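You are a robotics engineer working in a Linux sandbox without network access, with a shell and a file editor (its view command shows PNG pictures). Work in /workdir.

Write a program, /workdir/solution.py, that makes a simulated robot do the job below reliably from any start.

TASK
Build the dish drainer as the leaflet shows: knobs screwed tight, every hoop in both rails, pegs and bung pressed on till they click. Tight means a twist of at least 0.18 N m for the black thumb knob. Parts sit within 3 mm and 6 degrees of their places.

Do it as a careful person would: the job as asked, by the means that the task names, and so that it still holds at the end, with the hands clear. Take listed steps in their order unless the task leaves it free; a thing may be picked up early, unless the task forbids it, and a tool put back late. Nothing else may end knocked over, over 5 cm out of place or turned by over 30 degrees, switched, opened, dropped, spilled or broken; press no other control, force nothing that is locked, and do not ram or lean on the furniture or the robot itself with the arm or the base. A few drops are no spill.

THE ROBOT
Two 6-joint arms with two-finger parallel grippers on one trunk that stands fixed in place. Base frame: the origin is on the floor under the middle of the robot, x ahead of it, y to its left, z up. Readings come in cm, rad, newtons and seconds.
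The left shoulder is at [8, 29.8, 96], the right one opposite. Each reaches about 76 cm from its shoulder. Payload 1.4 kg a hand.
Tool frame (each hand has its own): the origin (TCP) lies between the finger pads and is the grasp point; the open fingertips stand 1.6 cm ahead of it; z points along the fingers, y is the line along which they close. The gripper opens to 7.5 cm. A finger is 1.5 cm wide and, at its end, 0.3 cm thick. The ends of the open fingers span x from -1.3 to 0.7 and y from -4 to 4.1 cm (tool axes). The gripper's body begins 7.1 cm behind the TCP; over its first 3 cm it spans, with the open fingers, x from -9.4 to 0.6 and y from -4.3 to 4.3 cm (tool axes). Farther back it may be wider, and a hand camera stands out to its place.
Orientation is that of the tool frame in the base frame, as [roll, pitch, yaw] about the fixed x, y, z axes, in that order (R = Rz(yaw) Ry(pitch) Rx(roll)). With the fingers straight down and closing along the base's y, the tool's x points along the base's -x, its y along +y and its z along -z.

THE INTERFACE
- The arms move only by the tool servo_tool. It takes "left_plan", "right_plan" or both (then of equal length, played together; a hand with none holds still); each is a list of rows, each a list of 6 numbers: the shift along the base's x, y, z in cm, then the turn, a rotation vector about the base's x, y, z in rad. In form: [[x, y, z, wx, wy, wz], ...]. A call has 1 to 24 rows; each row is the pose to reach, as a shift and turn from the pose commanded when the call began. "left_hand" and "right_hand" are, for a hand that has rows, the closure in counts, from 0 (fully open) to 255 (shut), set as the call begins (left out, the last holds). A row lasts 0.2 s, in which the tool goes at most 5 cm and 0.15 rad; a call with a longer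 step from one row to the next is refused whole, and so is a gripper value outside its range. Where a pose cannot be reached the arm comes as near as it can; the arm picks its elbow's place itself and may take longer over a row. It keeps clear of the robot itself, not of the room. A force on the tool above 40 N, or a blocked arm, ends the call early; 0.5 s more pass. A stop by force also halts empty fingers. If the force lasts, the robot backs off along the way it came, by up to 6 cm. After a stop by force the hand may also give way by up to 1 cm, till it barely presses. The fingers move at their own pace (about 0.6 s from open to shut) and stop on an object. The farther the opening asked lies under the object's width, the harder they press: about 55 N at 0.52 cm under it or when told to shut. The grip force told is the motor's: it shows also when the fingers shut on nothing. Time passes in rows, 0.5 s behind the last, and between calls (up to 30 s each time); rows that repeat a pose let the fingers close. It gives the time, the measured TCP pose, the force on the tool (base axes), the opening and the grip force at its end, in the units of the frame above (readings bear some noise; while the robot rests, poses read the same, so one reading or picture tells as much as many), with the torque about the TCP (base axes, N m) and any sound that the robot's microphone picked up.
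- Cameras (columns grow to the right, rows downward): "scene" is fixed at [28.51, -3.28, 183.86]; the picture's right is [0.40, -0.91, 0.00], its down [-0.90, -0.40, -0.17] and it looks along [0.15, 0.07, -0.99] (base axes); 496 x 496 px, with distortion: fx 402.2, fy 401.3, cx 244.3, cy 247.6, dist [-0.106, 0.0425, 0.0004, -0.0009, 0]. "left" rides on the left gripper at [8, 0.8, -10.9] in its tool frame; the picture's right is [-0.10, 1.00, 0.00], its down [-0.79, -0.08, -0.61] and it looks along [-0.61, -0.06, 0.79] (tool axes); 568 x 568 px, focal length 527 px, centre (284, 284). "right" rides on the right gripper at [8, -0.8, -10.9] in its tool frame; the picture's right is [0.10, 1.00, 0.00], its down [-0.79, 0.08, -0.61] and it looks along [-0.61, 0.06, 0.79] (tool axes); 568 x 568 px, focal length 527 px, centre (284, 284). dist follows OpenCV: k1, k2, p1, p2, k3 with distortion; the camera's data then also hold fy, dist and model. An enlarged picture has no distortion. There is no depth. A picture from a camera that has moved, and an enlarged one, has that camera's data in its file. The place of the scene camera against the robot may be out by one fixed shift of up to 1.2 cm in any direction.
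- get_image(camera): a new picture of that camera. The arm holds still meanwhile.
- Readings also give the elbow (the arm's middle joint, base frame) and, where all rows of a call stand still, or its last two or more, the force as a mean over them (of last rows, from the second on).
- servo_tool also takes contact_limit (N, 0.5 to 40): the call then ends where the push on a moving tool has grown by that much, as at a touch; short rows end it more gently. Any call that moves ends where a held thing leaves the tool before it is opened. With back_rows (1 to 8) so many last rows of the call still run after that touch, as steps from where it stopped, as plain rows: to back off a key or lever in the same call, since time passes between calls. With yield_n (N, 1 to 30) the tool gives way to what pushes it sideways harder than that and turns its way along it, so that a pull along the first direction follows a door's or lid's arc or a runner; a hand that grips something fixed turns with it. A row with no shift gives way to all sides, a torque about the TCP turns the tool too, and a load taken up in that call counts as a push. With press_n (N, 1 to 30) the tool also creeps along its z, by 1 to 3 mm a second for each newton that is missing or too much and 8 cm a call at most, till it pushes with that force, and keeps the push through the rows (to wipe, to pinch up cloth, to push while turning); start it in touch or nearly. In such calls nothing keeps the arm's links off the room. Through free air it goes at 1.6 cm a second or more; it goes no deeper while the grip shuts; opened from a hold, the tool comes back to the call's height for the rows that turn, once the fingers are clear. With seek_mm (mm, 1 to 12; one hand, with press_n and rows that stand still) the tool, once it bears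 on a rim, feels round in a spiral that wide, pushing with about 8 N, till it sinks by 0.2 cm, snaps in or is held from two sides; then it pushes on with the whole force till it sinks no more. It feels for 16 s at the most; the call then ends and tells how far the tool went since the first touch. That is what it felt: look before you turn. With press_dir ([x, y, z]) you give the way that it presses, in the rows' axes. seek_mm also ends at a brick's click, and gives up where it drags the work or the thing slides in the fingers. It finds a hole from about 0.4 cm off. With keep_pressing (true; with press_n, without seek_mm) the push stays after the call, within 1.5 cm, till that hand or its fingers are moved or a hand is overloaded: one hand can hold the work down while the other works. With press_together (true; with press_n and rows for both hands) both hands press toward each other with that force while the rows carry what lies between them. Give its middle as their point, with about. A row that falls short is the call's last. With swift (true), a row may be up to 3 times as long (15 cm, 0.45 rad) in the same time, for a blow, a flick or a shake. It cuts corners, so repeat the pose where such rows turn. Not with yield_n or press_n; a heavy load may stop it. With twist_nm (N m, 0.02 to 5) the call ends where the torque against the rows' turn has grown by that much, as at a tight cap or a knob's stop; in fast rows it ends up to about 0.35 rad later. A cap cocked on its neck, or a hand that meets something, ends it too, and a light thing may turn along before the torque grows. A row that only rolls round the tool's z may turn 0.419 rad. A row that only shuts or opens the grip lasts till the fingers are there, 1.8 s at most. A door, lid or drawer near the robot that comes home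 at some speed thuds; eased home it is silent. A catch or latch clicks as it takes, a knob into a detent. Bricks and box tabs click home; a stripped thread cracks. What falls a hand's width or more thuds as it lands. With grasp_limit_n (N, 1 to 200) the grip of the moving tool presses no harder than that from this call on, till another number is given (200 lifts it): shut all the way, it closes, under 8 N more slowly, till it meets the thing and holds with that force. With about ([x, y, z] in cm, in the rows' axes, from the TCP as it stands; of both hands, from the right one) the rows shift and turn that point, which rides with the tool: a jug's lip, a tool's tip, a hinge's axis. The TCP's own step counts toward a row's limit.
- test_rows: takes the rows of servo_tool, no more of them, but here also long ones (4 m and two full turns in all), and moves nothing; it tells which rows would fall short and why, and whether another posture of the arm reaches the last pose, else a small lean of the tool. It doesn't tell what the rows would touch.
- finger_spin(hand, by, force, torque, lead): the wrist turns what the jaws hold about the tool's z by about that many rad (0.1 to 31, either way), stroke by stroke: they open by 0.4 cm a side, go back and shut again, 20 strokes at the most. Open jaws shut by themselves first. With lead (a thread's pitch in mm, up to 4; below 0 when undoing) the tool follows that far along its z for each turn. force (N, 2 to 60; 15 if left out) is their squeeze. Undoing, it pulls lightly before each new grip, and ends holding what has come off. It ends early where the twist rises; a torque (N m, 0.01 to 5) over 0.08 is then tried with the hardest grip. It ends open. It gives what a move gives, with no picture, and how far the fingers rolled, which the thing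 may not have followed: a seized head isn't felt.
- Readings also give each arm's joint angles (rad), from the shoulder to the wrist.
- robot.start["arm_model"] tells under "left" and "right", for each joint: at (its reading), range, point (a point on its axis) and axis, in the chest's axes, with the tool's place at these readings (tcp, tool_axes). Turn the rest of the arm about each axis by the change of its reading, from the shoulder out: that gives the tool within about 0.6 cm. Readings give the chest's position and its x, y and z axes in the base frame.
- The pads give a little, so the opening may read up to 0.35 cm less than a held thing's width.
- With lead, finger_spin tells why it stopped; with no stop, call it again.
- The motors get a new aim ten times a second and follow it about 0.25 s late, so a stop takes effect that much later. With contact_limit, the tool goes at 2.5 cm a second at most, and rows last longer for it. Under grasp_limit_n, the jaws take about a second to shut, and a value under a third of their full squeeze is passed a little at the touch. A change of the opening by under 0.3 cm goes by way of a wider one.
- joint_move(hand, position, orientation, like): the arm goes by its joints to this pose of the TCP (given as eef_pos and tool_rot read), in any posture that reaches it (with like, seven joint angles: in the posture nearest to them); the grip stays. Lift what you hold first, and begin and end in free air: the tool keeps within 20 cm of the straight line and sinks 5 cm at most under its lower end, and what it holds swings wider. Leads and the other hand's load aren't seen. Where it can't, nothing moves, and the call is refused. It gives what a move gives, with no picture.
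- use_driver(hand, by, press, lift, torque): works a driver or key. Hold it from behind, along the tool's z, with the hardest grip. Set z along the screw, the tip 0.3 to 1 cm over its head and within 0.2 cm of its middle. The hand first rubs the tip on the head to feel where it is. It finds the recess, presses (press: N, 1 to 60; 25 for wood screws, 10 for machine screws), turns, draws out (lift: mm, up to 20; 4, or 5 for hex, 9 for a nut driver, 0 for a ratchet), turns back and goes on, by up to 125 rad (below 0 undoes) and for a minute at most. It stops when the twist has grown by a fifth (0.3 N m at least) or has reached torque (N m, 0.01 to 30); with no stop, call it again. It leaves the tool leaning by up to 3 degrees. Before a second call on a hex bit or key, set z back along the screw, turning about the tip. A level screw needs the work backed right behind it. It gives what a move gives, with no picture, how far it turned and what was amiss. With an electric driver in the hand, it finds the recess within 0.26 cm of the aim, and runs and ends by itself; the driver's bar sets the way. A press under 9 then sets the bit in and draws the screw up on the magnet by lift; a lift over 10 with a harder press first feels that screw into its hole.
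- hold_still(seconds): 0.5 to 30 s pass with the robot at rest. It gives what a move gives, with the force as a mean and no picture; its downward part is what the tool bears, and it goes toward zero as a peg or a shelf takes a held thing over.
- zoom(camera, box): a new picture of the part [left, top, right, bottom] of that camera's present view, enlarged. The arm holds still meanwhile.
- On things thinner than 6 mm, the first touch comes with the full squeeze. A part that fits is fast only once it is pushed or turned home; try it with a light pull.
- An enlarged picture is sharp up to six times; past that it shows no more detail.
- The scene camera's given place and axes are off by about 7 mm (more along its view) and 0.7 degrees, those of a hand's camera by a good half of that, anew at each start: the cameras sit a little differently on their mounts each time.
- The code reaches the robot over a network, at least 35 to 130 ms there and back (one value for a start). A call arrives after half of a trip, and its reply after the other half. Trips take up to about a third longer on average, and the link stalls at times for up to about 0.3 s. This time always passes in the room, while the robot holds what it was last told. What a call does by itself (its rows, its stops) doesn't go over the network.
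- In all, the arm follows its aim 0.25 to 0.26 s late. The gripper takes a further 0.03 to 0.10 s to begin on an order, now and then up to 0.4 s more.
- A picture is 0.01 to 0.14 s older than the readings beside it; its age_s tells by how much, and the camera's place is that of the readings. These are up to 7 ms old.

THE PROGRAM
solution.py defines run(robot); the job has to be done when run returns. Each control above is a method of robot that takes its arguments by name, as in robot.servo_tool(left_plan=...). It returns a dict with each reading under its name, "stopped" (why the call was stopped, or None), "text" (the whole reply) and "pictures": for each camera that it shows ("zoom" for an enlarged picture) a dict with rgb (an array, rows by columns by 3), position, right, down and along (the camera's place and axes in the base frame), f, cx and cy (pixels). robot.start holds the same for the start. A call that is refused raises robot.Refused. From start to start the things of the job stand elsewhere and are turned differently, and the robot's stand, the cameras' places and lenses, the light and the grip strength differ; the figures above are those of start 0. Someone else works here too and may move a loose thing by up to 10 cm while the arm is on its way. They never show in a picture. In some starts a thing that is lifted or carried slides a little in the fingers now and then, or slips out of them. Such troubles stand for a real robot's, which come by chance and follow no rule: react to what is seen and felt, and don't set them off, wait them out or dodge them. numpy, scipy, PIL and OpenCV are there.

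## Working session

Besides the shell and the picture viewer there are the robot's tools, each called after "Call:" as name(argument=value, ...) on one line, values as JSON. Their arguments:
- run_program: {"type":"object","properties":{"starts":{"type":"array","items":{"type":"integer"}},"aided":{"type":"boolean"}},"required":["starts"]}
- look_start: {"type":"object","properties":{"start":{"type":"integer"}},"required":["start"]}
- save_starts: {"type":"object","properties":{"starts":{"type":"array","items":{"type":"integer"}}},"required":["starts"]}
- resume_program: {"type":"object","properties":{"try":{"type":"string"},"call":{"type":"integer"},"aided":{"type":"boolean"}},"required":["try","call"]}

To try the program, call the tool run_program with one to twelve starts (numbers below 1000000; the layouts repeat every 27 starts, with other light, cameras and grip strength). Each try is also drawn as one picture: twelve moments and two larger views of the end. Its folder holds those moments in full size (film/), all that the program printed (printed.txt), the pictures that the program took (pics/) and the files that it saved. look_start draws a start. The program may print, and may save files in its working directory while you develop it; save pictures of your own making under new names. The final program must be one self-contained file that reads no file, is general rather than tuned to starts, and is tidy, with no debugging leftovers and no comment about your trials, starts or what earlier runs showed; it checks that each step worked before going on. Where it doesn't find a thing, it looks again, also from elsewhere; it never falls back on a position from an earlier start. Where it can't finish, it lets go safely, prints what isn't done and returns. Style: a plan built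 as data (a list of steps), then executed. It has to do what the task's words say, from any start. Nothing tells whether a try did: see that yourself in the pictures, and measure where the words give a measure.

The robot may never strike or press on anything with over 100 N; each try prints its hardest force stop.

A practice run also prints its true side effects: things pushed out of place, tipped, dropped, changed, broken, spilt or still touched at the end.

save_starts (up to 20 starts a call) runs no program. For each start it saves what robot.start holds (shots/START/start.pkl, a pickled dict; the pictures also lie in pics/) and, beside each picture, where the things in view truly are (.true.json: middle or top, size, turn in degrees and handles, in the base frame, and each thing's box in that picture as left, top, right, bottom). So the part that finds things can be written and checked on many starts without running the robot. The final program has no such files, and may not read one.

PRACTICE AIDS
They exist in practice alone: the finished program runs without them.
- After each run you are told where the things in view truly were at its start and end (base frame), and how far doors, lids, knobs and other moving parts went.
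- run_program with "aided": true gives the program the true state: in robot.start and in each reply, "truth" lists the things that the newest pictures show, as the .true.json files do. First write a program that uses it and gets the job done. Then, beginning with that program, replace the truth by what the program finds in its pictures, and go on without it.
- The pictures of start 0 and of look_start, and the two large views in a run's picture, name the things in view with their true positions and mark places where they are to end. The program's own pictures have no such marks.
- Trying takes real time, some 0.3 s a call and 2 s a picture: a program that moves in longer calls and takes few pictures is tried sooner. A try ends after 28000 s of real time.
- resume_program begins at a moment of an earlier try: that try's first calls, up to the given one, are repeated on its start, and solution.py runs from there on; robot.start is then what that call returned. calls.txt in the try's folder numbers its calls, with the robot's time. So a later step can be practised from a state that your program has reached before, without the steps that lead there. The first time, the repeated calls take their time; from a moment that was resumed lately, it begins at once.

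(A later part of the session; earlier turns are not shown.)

```bash
cd /workdir && ls && ls runs | tail -30 && wc -l src/*.py
```

```text
build.py
dev
exp
pics
runs
shots
solution.py
src
start0
tmp
035_start143
035_start144
035_start145
035_start146
035_start148
035_start151
036_start162
036_start163
036_start17
036_start18
036_start19
036_start20
036_start21
036_start22
036_start23
036_start24
036_start25
036_start26
037_start164
037_start165
037_start167
037_start171
037_start173
037_start175
037_start177
037_start178
037_start51
037_start52
037_start78
037_start79
   157 src/a_geometry.py
   285 src/b_vision.py
   245 src/c_parts.py
   245 src/d_arm.py
   474 src/e_bench.py
   557 src/f_handling.py
   437 src/g_building.py
  2400 total
```

```bash
cd /workdir && cat src/e_bench.py
```

```text
# ---------------------------------------------------------------- the bench

MAT_THICKNESS = 0.7
HIGHEST_TABLE = 77.0
TALLEST = 11.5
TRUNK = {"platform": block((-30, 16.5), (-45, 45), (0, 90)), "shoulders": block((-30, 12.5), (-37, 37), (0, 101))}
BERTH = block((-15, 36), (-12.5, 12.5), (0, 140))
STOCK = {STAND: 1, RAIL: 2, DIVIDER: 1, PEG: 3, BUNG: 1, CUP: 1, KNOB: 4}


class Match(namedtuple("Match", "likeness pose view count support leaning", defaults=(1000, 0.0, False))):
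    """Matches in one view are ranked by how many edges speak for them."""

    @property
    def evidence(self):
        return (self.likeness - 0.35 - 0.06 * self.leaning) * self.count

    @property
    def upright(self):
        return self.pose[2, 2] > 0.99

    def __lt__(self, other):
        return self.evidence < other.evidence

    def __gt__(self, other):
        return self.evidence > other.evidence


class Thing:
    """A shape on the table, and the poses of the tool that failed to grip it.

    It is sure once it has been seen from close by.
    """

    def __init__(self, shape, T):
        self.shape, self.pose, self.origin = shape, T, T
        self.mounted = self.finished = self.leaning = False
        self.sure = shape is HOOP
        self.misses = []

    @property
    def middle(self):
        return apply(self.pose, self.shape.middle)


@lru_cache(maxsize=64)
def whole_hand(opening):
    return Shape(hand_shape(opening).solids + [WRIST, CAMERA])


def arm_bodies(arm, tool):
    return whole_hand(OPEN).bodies(tool, 2.0) + [(LINK, T, 1.0) for T in arm.frames(tool)[1:3]]


class Bench:
    """What is known of the table, and how the arms get about over it."""

    def __init__(self, robot):
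        self.link = Link(robot)
        self.arms = [Arm(self.link, side) for side in ("left", "right")]
        self.at_work = None
        self.things, self.refuted = [], []
        self.furniture = dict(TRUNK)
        self.lots = np.random.default_rng(0)
        self.table = HIGHEST_TABLE
        self.mat = self.mat_yaw = self.area = self.base = self.stand = None
        self.scene_error = np.eye(4)
        self.scene_balance = np.ones(3)
        self.whole_scene = None

    def gap(self, shape, T, ignore=(), enough=3.0):
        """The least room between a shape and what is on and round the table."""
        skin = apply(T, shape.skin)
        low, high = skin.min(0) - enough, skin.max(0) + enough
        least = min([enough] + [solid.distance(skin).min() for solid in self.furniture.values()
                                if not solid.beyond(low, high)])
        for thing in self.things:
            at = thing.pose[:3, 3]
            if least > 0 and thing not in ignore and norm(at - np.clip(at, low, high)) < thing.shape.radius:
                relative = inv(T) @ thing.pose
                least = shape.distance(apply(relative, thing.shape.skin), least)
                if least < 1.0:
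                    least = thing.shape.distance(apply(inv(relative), shape.corners), least)
        return least

    def floor_gap(self, shape, T, margin=0.0):
        if self.mat is None:
            return np.inf
        skin = apply(T, shape.skin)
        return (skin - self.on_ground(skin, margin))[:, 2].min()

    def wrist_gap(self, arm, tool):
        """The room round an arm's wrist, and between its end and where the other arm waits."""
        wrist = arm.frames(tool)[3]
        y = sum(other.chain.foot[1] + other.errors[FOOT][1] for other in self.arms if other is not arm)
        points = np.r_[apply(tool, whole_hand(OPEN).corners), apply(wrist, WRIST_MOTORS.corners)]
        return min(BERTH.distance(points - y * Y).min(), self.gap(WRIST_MOTORS, wrist, [arm.held]),
                   self.floor_gap(WRIST_MOTORS, wrist))

    def arm_gap(self, arm, tool):
        moving = [(whole_hand(round(arm.opening, 1)), tool)]
        if arm.held:
            moving.append((arm.held.shape, tool @ arm.hold))
        gaps = [min(self.gap(*each, [arm.held]), self.floor_gap(*each)) for each in moving]
        return min(self.wrist_gap(arm, tool), *gaps)

    def routes(self, arm, start, goal, detours):
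        """Ways between two poses: over ever greater heights or, as detours, drawn by lot."""
        def lifted(tool, height):
            q = arm.angles(raised(tool, max(height - tool[2, 3], 0)))
            limits = arm.chain.limits + [0.06, -0.06]
            return np.clip(np.clip(q, *limits.T), *(limits.T + arm.errors[OFFSETS]))

        for rise in self.lots.uniform(6, 28, 100) if detours else (0, 3, 6, 10, 14, 20, 28):
            height = min(start[2, 3], goal[2, 3]) + rise
            first, last = (lifted(pose(self.lots.normal(0, 3 * detours, 3)) @ end, height) for end in (start, goal))
            middle = [np.where(self.lots.random(6) < 0.5, first, last)] if detours else []
            corners, poses = [arm.angles(start), first, *middle, last, arm.angles(goal)], []
            for a, b in zip(corners, corners[1:]):
                count = int((abs(b - a) / [0.07, 0.08, 0.1, 0.1, 0.1, 0.12]).max()) + 1
                poses += [arm.placed(q) for q in np.linspace(a, b, count + 1)[1:]]
            yield poses

    def travel(self, arm, goal, rest=3):
        """Goes to a pose by the lowest way that is clear."""
        def tightness(poses):
            """Less than the usual room will do only next to a tight start or goal."""
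            total = 0
            for tool in poses:
                wish = min([2.5] + [gap + 0.3 * norm(change(end, tool) * [1, 1, 1, 8, 8, 8]) for end, gap in ends])
                gap = self.arm_gap(arm, tool) + 0.3
                if gap < min(wish, 0.8):
                    return np.inf
                total += max(wish - gap, 0)
            return total

        ends = [(end, self.arm_gap(arm, end)) for end in (arm.aim, goal)]
        least, best = np.inf, None
        for detours in (False, True):
            for poses in self.routes(arm, arm.aim, goal, detours):
                if least and (cost := tightness(poses)) < least:
                    least, best = cost, poses
            if best:
                arm.play(best, rest)
                return
        raise Trouble(f"the {arm.side} arm has no clear way")

    def home(self, arm, yaw):
        return pose(arm.chain.foot + arm.errors[FOOT], rot(Z * yaw * DEG)) @ pose((16, 0, 8), downward(0, 20))

    def choose_home(self, arm):
        """Lets an arm wait turned outward if it would hide the table from the fixed camera."""
        eye = np.array(self.link.robot.start["pictures"]["scene"]["position"])
        table = grid(np.array([55, 0, HIGHEST_TABLE]), 15, 30, 3)
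        yaws = np.sign(arm.chain.foot[1]) * np.arange(0, 121, 20)
        arm.waiting_yaw = min(yaws, key=lambda yaw: abs(yaw) / 1500
                              + hidden(eye, table, arm_bodies(arm, self.home(arm, yaw))).mean())

    def park(self, arm):
        home = self.home(arm, arm.waiting_yaw)
        if norm(change(arm.aim, home)) > 0.5:
            self.travel(arm, home, rest=0)

    def scene_view(self, points=None):
        """An enlarged picture from the fixed camera, of some points or of all it sees."""
        size = len(self.link.robot.start["pictures"]["scene"]["rgb"])
        box = [0, 0, size, size] if points is None else self.whole_scene.box_round(points)
        picture = self.link.picture("scene", box)
        bodies = [body for arm in self.arms for body in arm_bodies(arm, arm.tool)]
        return View(picture, self.scene_error @ camera_of(picture), bodies, self.scene_balance)

    def base_in(self, view):
        """The best fit of the base, anywhere in reach, and the enlarged view that confirms it."""
        def merit(found):
            return found.support * min(found.count, 60)

        places = np.array(list(itertools.product(range(30, 80), range(-35, 35), (70, 75, 80))), float)
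        stances = [turn(Z * yaw * DEG) for yaw in range(0, 360, 5)]
        rough = max((fit(BASE, T, [view], (1, 1, 3, 0.7, 0.7, 3))
                     for T in search(BASE, view, stances, places, 0.7, 12)), key=merit).pose
        view = self.scene_view(apply(rough, circle(HALF_LENGTH + 4, 0)))
        return max((fit(BASE, rough @ turn(Z * yaw), [view], (0.6, 0.6, 1.5, 0.5, 0.5, 1))
                    for yaw in (0, np.pi)), key=merit), view

    def find_base(self):
        self.whole_scene = self.scene_view()
        for points in (None, *(circle(30, HIGHEST_TABLE, 52, y) for y in (0, 20, -20))):
            found, view = self.base_in(self.whole_scene if points is None else self.scene_view(points))
            if found.support > 0.35 and found.count > 60:
                break
        else:
            raise Trouble("the base is not to be seen")
        self.scene_balance = self.scene_balance * view.whitening(apply(found.pose, WHITE_FLOOR))
        level = turn(swing(found.pose[:3, 2], Z), found.pose[:3, 3])
        self.scene_error = level @ self.scene_error
        self.base = Thing(BASE, level @ found.pose)
        self.things = [self.base]
        self.whole_scene = self.scene_view()
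        x, _, z = self.base.pose[:3, 3]
        self.furniture["leaflet"] = block((x + 14, 150), (-150, 150), (0, z + 35))

    def viewpoints(self, arm, targets, distance, count, lean=1.0):
        """Clear poses, drawn by lot, from which the hand camera faces one of the targets."""
        found = []
        for _ in range(40 * count):
            axes = downward(*self.lots.uniform((-110, -30, -30), (110, 40, 30)) * lean)
            target = targets[self.lots.integers(len(targets))]
            tool = pose(target - axes @ apply(arm.mount, distance * unit(Z - 0.15 * Y)), axes)
            if arm.room(tool) > 0.15 and self.arm_gap(arm, tool) > 2.5:
                found.append(tool)
            if len(found) == count:
                break
        return found

    def calibrate(self, arm):
        """Finds the errors of an arm's readings by looking at the base from many sides."""
        base, used = self.base.pose, [np.zeros(6)]
        arm.sightings = []
        for k in range(20):
            first = len(used) == 1
            targets = apply(base, [(0, 0, 0)] if first else [(0, y, 0) for y in (-13, -8, 0, 8, 13)])
            options = self.viewpoints(arm, targets, 42 if first else (34, 38, 31)[k % 3], 25, 0.4 if first else 1)
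            if not options:
                continue
            tool = max(options, key=lambda T: norm((arm.angles(T) - used) * [2, 1, 1, 1, 2, 1], axis=1).min())
            arm.set_opening((OPEN, 2.5, 5.0, 1.0)[k % 4])
            self.travel(arm, tool)
            picture = self.link.picture(arm.side)
            in_hand = View(picture, arm.mount)
            found = fit(hand_shape(round(arm.opening, 2)), np.eye(4), [in_hand],
                        np.full(6, 0.3 if first else 0.08), frame=pose(in_hand.eye))
            if found.support > 0.5:
                arm.note(None, inv(found.pose) @ in_hand.camera, found.information, 0.05)
                arm.calibrate()
            view = arm.view(picture)
            doubt = np.array([1, 1, 1, 2, 2, 2]) * max(1.2 - 0.2 * len(used), 0.3)
            guesses = [base]
            if len(used) < 4:
                places = base[:3, 3] + list(itertools.product(range(-10, 11), range(-10, 11), (-4, -2, 0, 2, 4)))
                stances = [pose(rotation=rot(Z * yaw * DEG) @ base[:3, :3]) for yaw in range(-9, 10, 3)]
                guesses += search(BASE, view, stances, places, 0.7)
            fits = [fit(BASE, T, [view], doubt, frame=pose(view.eye)) for T in guesses]
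            fits = [fit(BASE, found.pose, [view], doubt / 2, frame=pose(view.eye)) for found in fits]
            found = max(fits, key=lambda found: (found.support - 0.2) * found.count)
            if found.support > 0.45:
                arm.note(arm.reading, base @ inv(found.pose) @ view.camera, found.information, 0.06)
                used.append(arm.angles(tool))
                if first:
                    arm.balance = arm.balance * view.whitening(apply(found.pose, WHITE_FLOOR))
                if (arm.calibrate() < 6)[[s[0] is not None for s in arm.sightings]].sum() >= 12:
                    break
        else:
            raise Trouble(f"the {arm.side} arm could not be calibrated")
        arm.set_opening(OPEN)

    def load(self, carrier):
        """The base or the hoop stand, followed by all that it carries."""
        if carrier is self.base:
            return [carrier] + [thing for thing in self.things if thing.mounted]
        return [carrier] + [hoop for hoop in self.all_of(HOOP) if abs((inv(carrier.pose) @ hoop.pose)[0, 3]) < 2]

    def shift_load(self, carrier, T):
        """Takes a new pose for a carrier, and moves what it carries along."""
        motion = T @ inv(carrier.pose)
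        for thing in self.load(carrier):
            thing.pose = motion @ thing.pose

    def level(self, carrier):
        T = carrier.pose
        self.shift_load(carrier, pose([*T[:2, 3], self.table + MAT_THICKNESS], rot(Z * math.atan2(T[1, 0], T[0, 0]))))

    def assembly(self, members):
        """Things as one shape with the pose of the first, and the bodies that may hide them."""
        shape = Assembly([(thing.shape, inv(members[0].pose) @ thing.pose) for thing in members])
        return shape, self.bodies(*members)

    def landmarks(self, carrier):
        """The things by which a carrier is known in a picture."""
        return [thing for thing in self.load(carrier)
                if not thing.mounted or thing.shape is RAIL or (thing.finished and thing.shape not in (HOOP, DIVIDER))]

    def refind(self, carrier, view):
        """Looks for the base or the stand anywhere near its last place; tells whether it was there."""
        self.level(carrier)
        shape, bodies = self.assembly(self.landmarks(carrier))
        T = carrier.pose
        stances = [pose(rotation=rot(Z * yaw * DEG) @ T[:3, :3]) for yaw in range(-24, 25, 2)]
        fits = [fit(shape, guess, [view], (0.5, 0.5, 0.15, 0.2, 0.2, 1.5), bodies)
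                for guess in [T] + search(shape, view, stances, grid(T[:3, 3], 12, 12, 0.6), 0.5, 8)]
        found = max(fits, key=lambda found: (found.support - 0.35) * found.count)
        if found.support > 0.45:
            self.shift_load(carrier, found.pose)
            self.level(carrier)
        return found.support > 0.45

    def find_fixture(self, shape, places, rotation=np.eye(3)):
        view = self.whole_scene
        stances = [pose(rotation=rot(Z * yaw * DEG) @ rotation) for yaw in range(-30, 31, 2)]
        fits = [fit(shape, T, [view], (1, 1, 1e-3, 1e-3, 1e-3, 2)) for T in search(shape, view, stances, places, 0.8)]
        return max(fits, key=lambda found: found.support)

    def find_mat(self):
        """Takes the table, and the walls round it, from where the mat lies."""
        base = self.base.pose
        found = self.find_fixture(MAT, grid(base[:3, 3], 20, 25, 1.0), base[:3, :3])
        if found.support < 0.4:
            raise Trouble("the mat is not to be seen")
        self.table = base[2, 3] - MAT_THICKNESS
        self.mat, self.mat_yaw = Solid(apply(found.pose, MAT.solids[0].points)), rotvec(found.pose)[2]
        (near, right, _), (far, left, _) = self.mat.points.min(0), self.mat.points.max(0)
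        self.furniture["wall"] = block((-50, 150), (right - 99, right - 17.5), (0, 200))
        self.area = np.array([(near - 4, right - 18), (far + 18, left + 17.5)])

    def find_leaflet(self):
        behind = np.r_[self.mat.points[:, 0].max() + 9, self.mat.middle[1], self.table]
        found = self.find_fixture(LEAFLET, grid(behind, 10, 40, 1.0))
        if found.support > 0.4:
            self.furniture["leaflet"] = Solid(apply(found.pose, LEAFLET.solids[0].points))

    def inside_mat(self, points):
        return -self.mat.distance(np.c_[points[:, :2], np.full(len(points), self.table - 20)])

    def on_ground(self, points, margin=0.0):
        """The points brought down onto the table, the base or the mat, which is taken wider by a margin."""
        z = self.table + MAT_THICKNESS * (self.inside_mat(points) > -margin)
        in_base = (abs(apply(inv(self.base.pose), points)[:, :2]) < (HALF_WIDTH, HALF_LENGTH)).all(1)
        return np.c_[points[:, :2], np.where(in_base, self.base.pose[2, 3] + FLOOR, z)]

    def bodies(self, *but, margin=0.15):
        return [(self.furniture["leaflet"], np.eye(4), 0.5)] + [
            body for thing in self.things if thing not in but
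            for body in thing.shape.bodies(thing.pose, -0.15 if thing is self.base else margin)]

    def in_sight(self, view, points, bodies):
        return view.shows(points) & ~hidden(view.eye, points, view.hidden_by + bodies)

    def match(self, part, guess, view, bodies, slack, lean=0.02):
        """Fits a part to a view; the likeness, from 0 to 1, counts outline and colour.

        Shifting or turning may move the part's sides by slack, and tilting by lean.
        """
        if self.in_sight(view, apply(guess, part.inner), bodies).mean() < 0.2:
            return Match(0.0, guess, view)
        turns = np.array([lean, lean, slack]) / np.sqrt(guess[:3, :3] ** 2 @ part.leverage ** 2) / DEG
        found = fit(part, guess, [view], (slack, slack, min(slack, 0.3), *turns), bodies,
                    pose(apply(guess, part.middle)))
        seen = self.in_sight(view, apply(found.pose, part.inner), bodies).mean()
        swatch = apply(found.pose, part.swatch)
        swatch = swatch[self.in_sight(view, swatch, bodies)]
        coloured = view.has_colour(part.colour, swatch).sum() / max(len(swatch), 1)
        likeness = min(found.support, 1.3 * found.lengthwise)
        likeness *= min(coloured / 0.85, 1) * min(seen / 0.45, 0.8 + 0.2 * seen)
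        usual = guess[2, :3] @ part.rests[0][2, :3] > 0.8
        return Match(likeness * (1.0 if usual else 0.95), found.pose, view, found.count, found.support)

    def spot(self, part, view, places, bodies, keep=4, lean=0.02):
        """The best matches for a part at rest on one of the places."""
        places = self.on_ground(places)
        places = places[((places[:, :2] > self.area[0]) & (places[:, :2] < self.area[1])).all(1)]
        middles = [places + apply(rest, part.swatch.mean(0)) for rest in part.rests]
        places = places[np.any([view.has_colour(part.colour, middle) for middle in middles], axis=0)]
        places = places[self.in_sight(view, places + apply(part.rests[0], part.middle), bodies)]
        if not len(places) or part is HOOP:
            return []
        slack = 0.3 + part.radius / 80
        guesses = [guess for k, rest in enumerate(part.rests)
                   for guess in search(part, view, part.stances(rest, 2 * slack), places, slack, 2 if k else keep)]
        return [self.match(part, guess, view, bodies, slack, lean) for guess in guesses]

    def all_of(self, part):
        return [thing for thing in self.things if thing.shape is part]

    def missing(self):
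        return [part for part, count in STOCK.items() if len(self.all_of(part)) < count]

    def vacant(self, part, T, but=None):
        """Whether a part could be there without passing through a known thing, or being one."""
        if any(thing is not but and not thing.sure and norm(thing.middle - apply(T, part.middle)) < 3.5
               for thing in self.all_of(part)):
            return False
        inner = apply(T, part.inner)
        inside = [solid.distance(apply(inv(at), inner)) < 0 for solid, at, _ in self.bodies(but)]
        within = [solid.distance(apply(inv(T) @ thing.pose, thing.shape.skin)).min()
                  for thing in self.things if thing is not but for solid in part.solids]
        return np.any(inside, axis=0).mean() < 0.15 and min(within) > -0.9

    def agreement(self, part, matches):
        """How well two views from different places, and no earlier close look, speak for a part."""
        best = max(matches)
        second = max((m.likeness for m in matches if norm(m.view.eye - best.view.eye) > 8), default=0)
        middle = apply(best.pose, part.middle)
        doubts = sum(thing.shape is part and norm(thing.middle - middle) < 1.5 for thing in self.refuted)
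        return min(best.likeness, second + 0.1) - 0.1 * doubts

    def take_stock(self, views, leads):
        """Adds the missing things that views from two places agree on.

        Rails have to wait for the hoop stand, whose sides look like them.
        """
        places = grid(np.r_[self.area.mean(0), self.table], *np.ptp(self.area, axis=0) / 2, 0.5)
        for part in STOCK:
            if part not in self.missing():
                continue
            bodies, bar = self.bodies(), max(0.74 - 0.012 * len(views), 0.72 * part.usual_likeness, 0.45)
            for matches in leads[part]:
                matches.append(self.match(part, max(matches).pose, views[-1], bodies, 0.4, 0.2))
            for new in self.spot(part, views[-1], places, bodies, 3 + 2 * STOCK[part], 0.2):
                if new.likeness > 0.4 and self.vacant(part, new.pose):
                    earlier = [self.match(part, new.pose, view, bodies, 0.4, 0.2) for view in views[:-1]]
                    leads[part].append([new] + earlier)
            if part is RAIL and not self.stand:
                continue
            for matches in sorted(leads[part], key=lambda lead: -self.agreement(part, lead)):
                T = max(matches, key=lambda m: m.likeness - norm(m.view.eye - m.pose[:3, 3]) / 300).pose
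                if self.agreement(part, matches) > bar and part in self.missing() and self.vacant(part, T):
                    self.things.append(Thing(part, T))
                    if part is STAND:
                        self.stand = self.things[-1]
                        self.things += [Thing(HOOP, T @ slot) for slot in STAND_SLOTS]

    def sweep(self):
        """Views of the table, first from the fixed camera, then by hand wherever least was seen."""
        cells = grid(np.r_[self.area.mean(0), self.table + 2], *np.ptp(self.area, axis=0) / 2, 3.0)
        cells = cells[self.furniture["leaflet"].distance(cells) > 0]
        weights = 1 / (1 + (np.maximum(-self.inside_mat(cells), 0) / 6) ** 2)
        tiles = list(grid(np.r_[self.mat.middle[:2] + [4, 0], self.table], 14, 42, 28))
        for thing in self.refuted[-1:]:
            weights += 3 * (norm(cells - thing.middle, axis=1) < 14)
            tiles.insert(0, thing.middle)
        for middle in tiles:
            yield self.scene_view(middle + circle(24, 3))
        while True:
            options = []
            for arm in self.arms:
                targets = self.lots.choice(cells, 40, p=weights / weights.sum())
                for tool in self.viewpoints(arm, targets, self.lots.uniform(32, 44), 12):
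                    blank = arm.foresight(tool)
                    shown = blank.shows(cells, 30) & self.in_sight(blank, cells, self.bodies())
                    options.append((shown * np.minimum(48 / norm(cells - blank.eye, axis=1), 1) ** 3, arm, tool))
            shown, arm, tool = max(options, key=lambda option: option[0] @ weights)
            weights = weights * (1 - 0.8 * shown)
            self.call_on(arm)
            self.travel(arm, tool)
            yield arm.look()

    def survey(self):
        """Looks round until nothing is missing, or until what was found deserves a closer look first."""
        self.call_on(None)
        views, leads, known = [], {part: [] for part in STOCK}, len(self.things)
        for view in itertools.islice(self.sweep(), 30):
            views.append(view)
            self.take_stock(views, leads)
            view.cues.clear()
            if not self.missing() or len(views) >= 16 and len(self.things) > known:
                return
        raise Trouble(f"a {self.missing()[0].name} is not to be found")

    @contextlib.contextmanager
    def keeping_high(self):
        """Keeps the hands above anything that may stand on the table."""
        self.furniture["unseen"] = block((18, 150), (-150, 150), (0, self.table + TALLEST))
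        try:
            yield
        finally:
            del self.furniture["unseen"]

    def call_on(self, arm):
        """Gets every other arm out of the way, first the one that has been at work."""
        for other in sorted(self.arms, key=lambda other: other is not self.at_work):
            if other is not arm:
                self.park(other)
        self.at_work = arm
```

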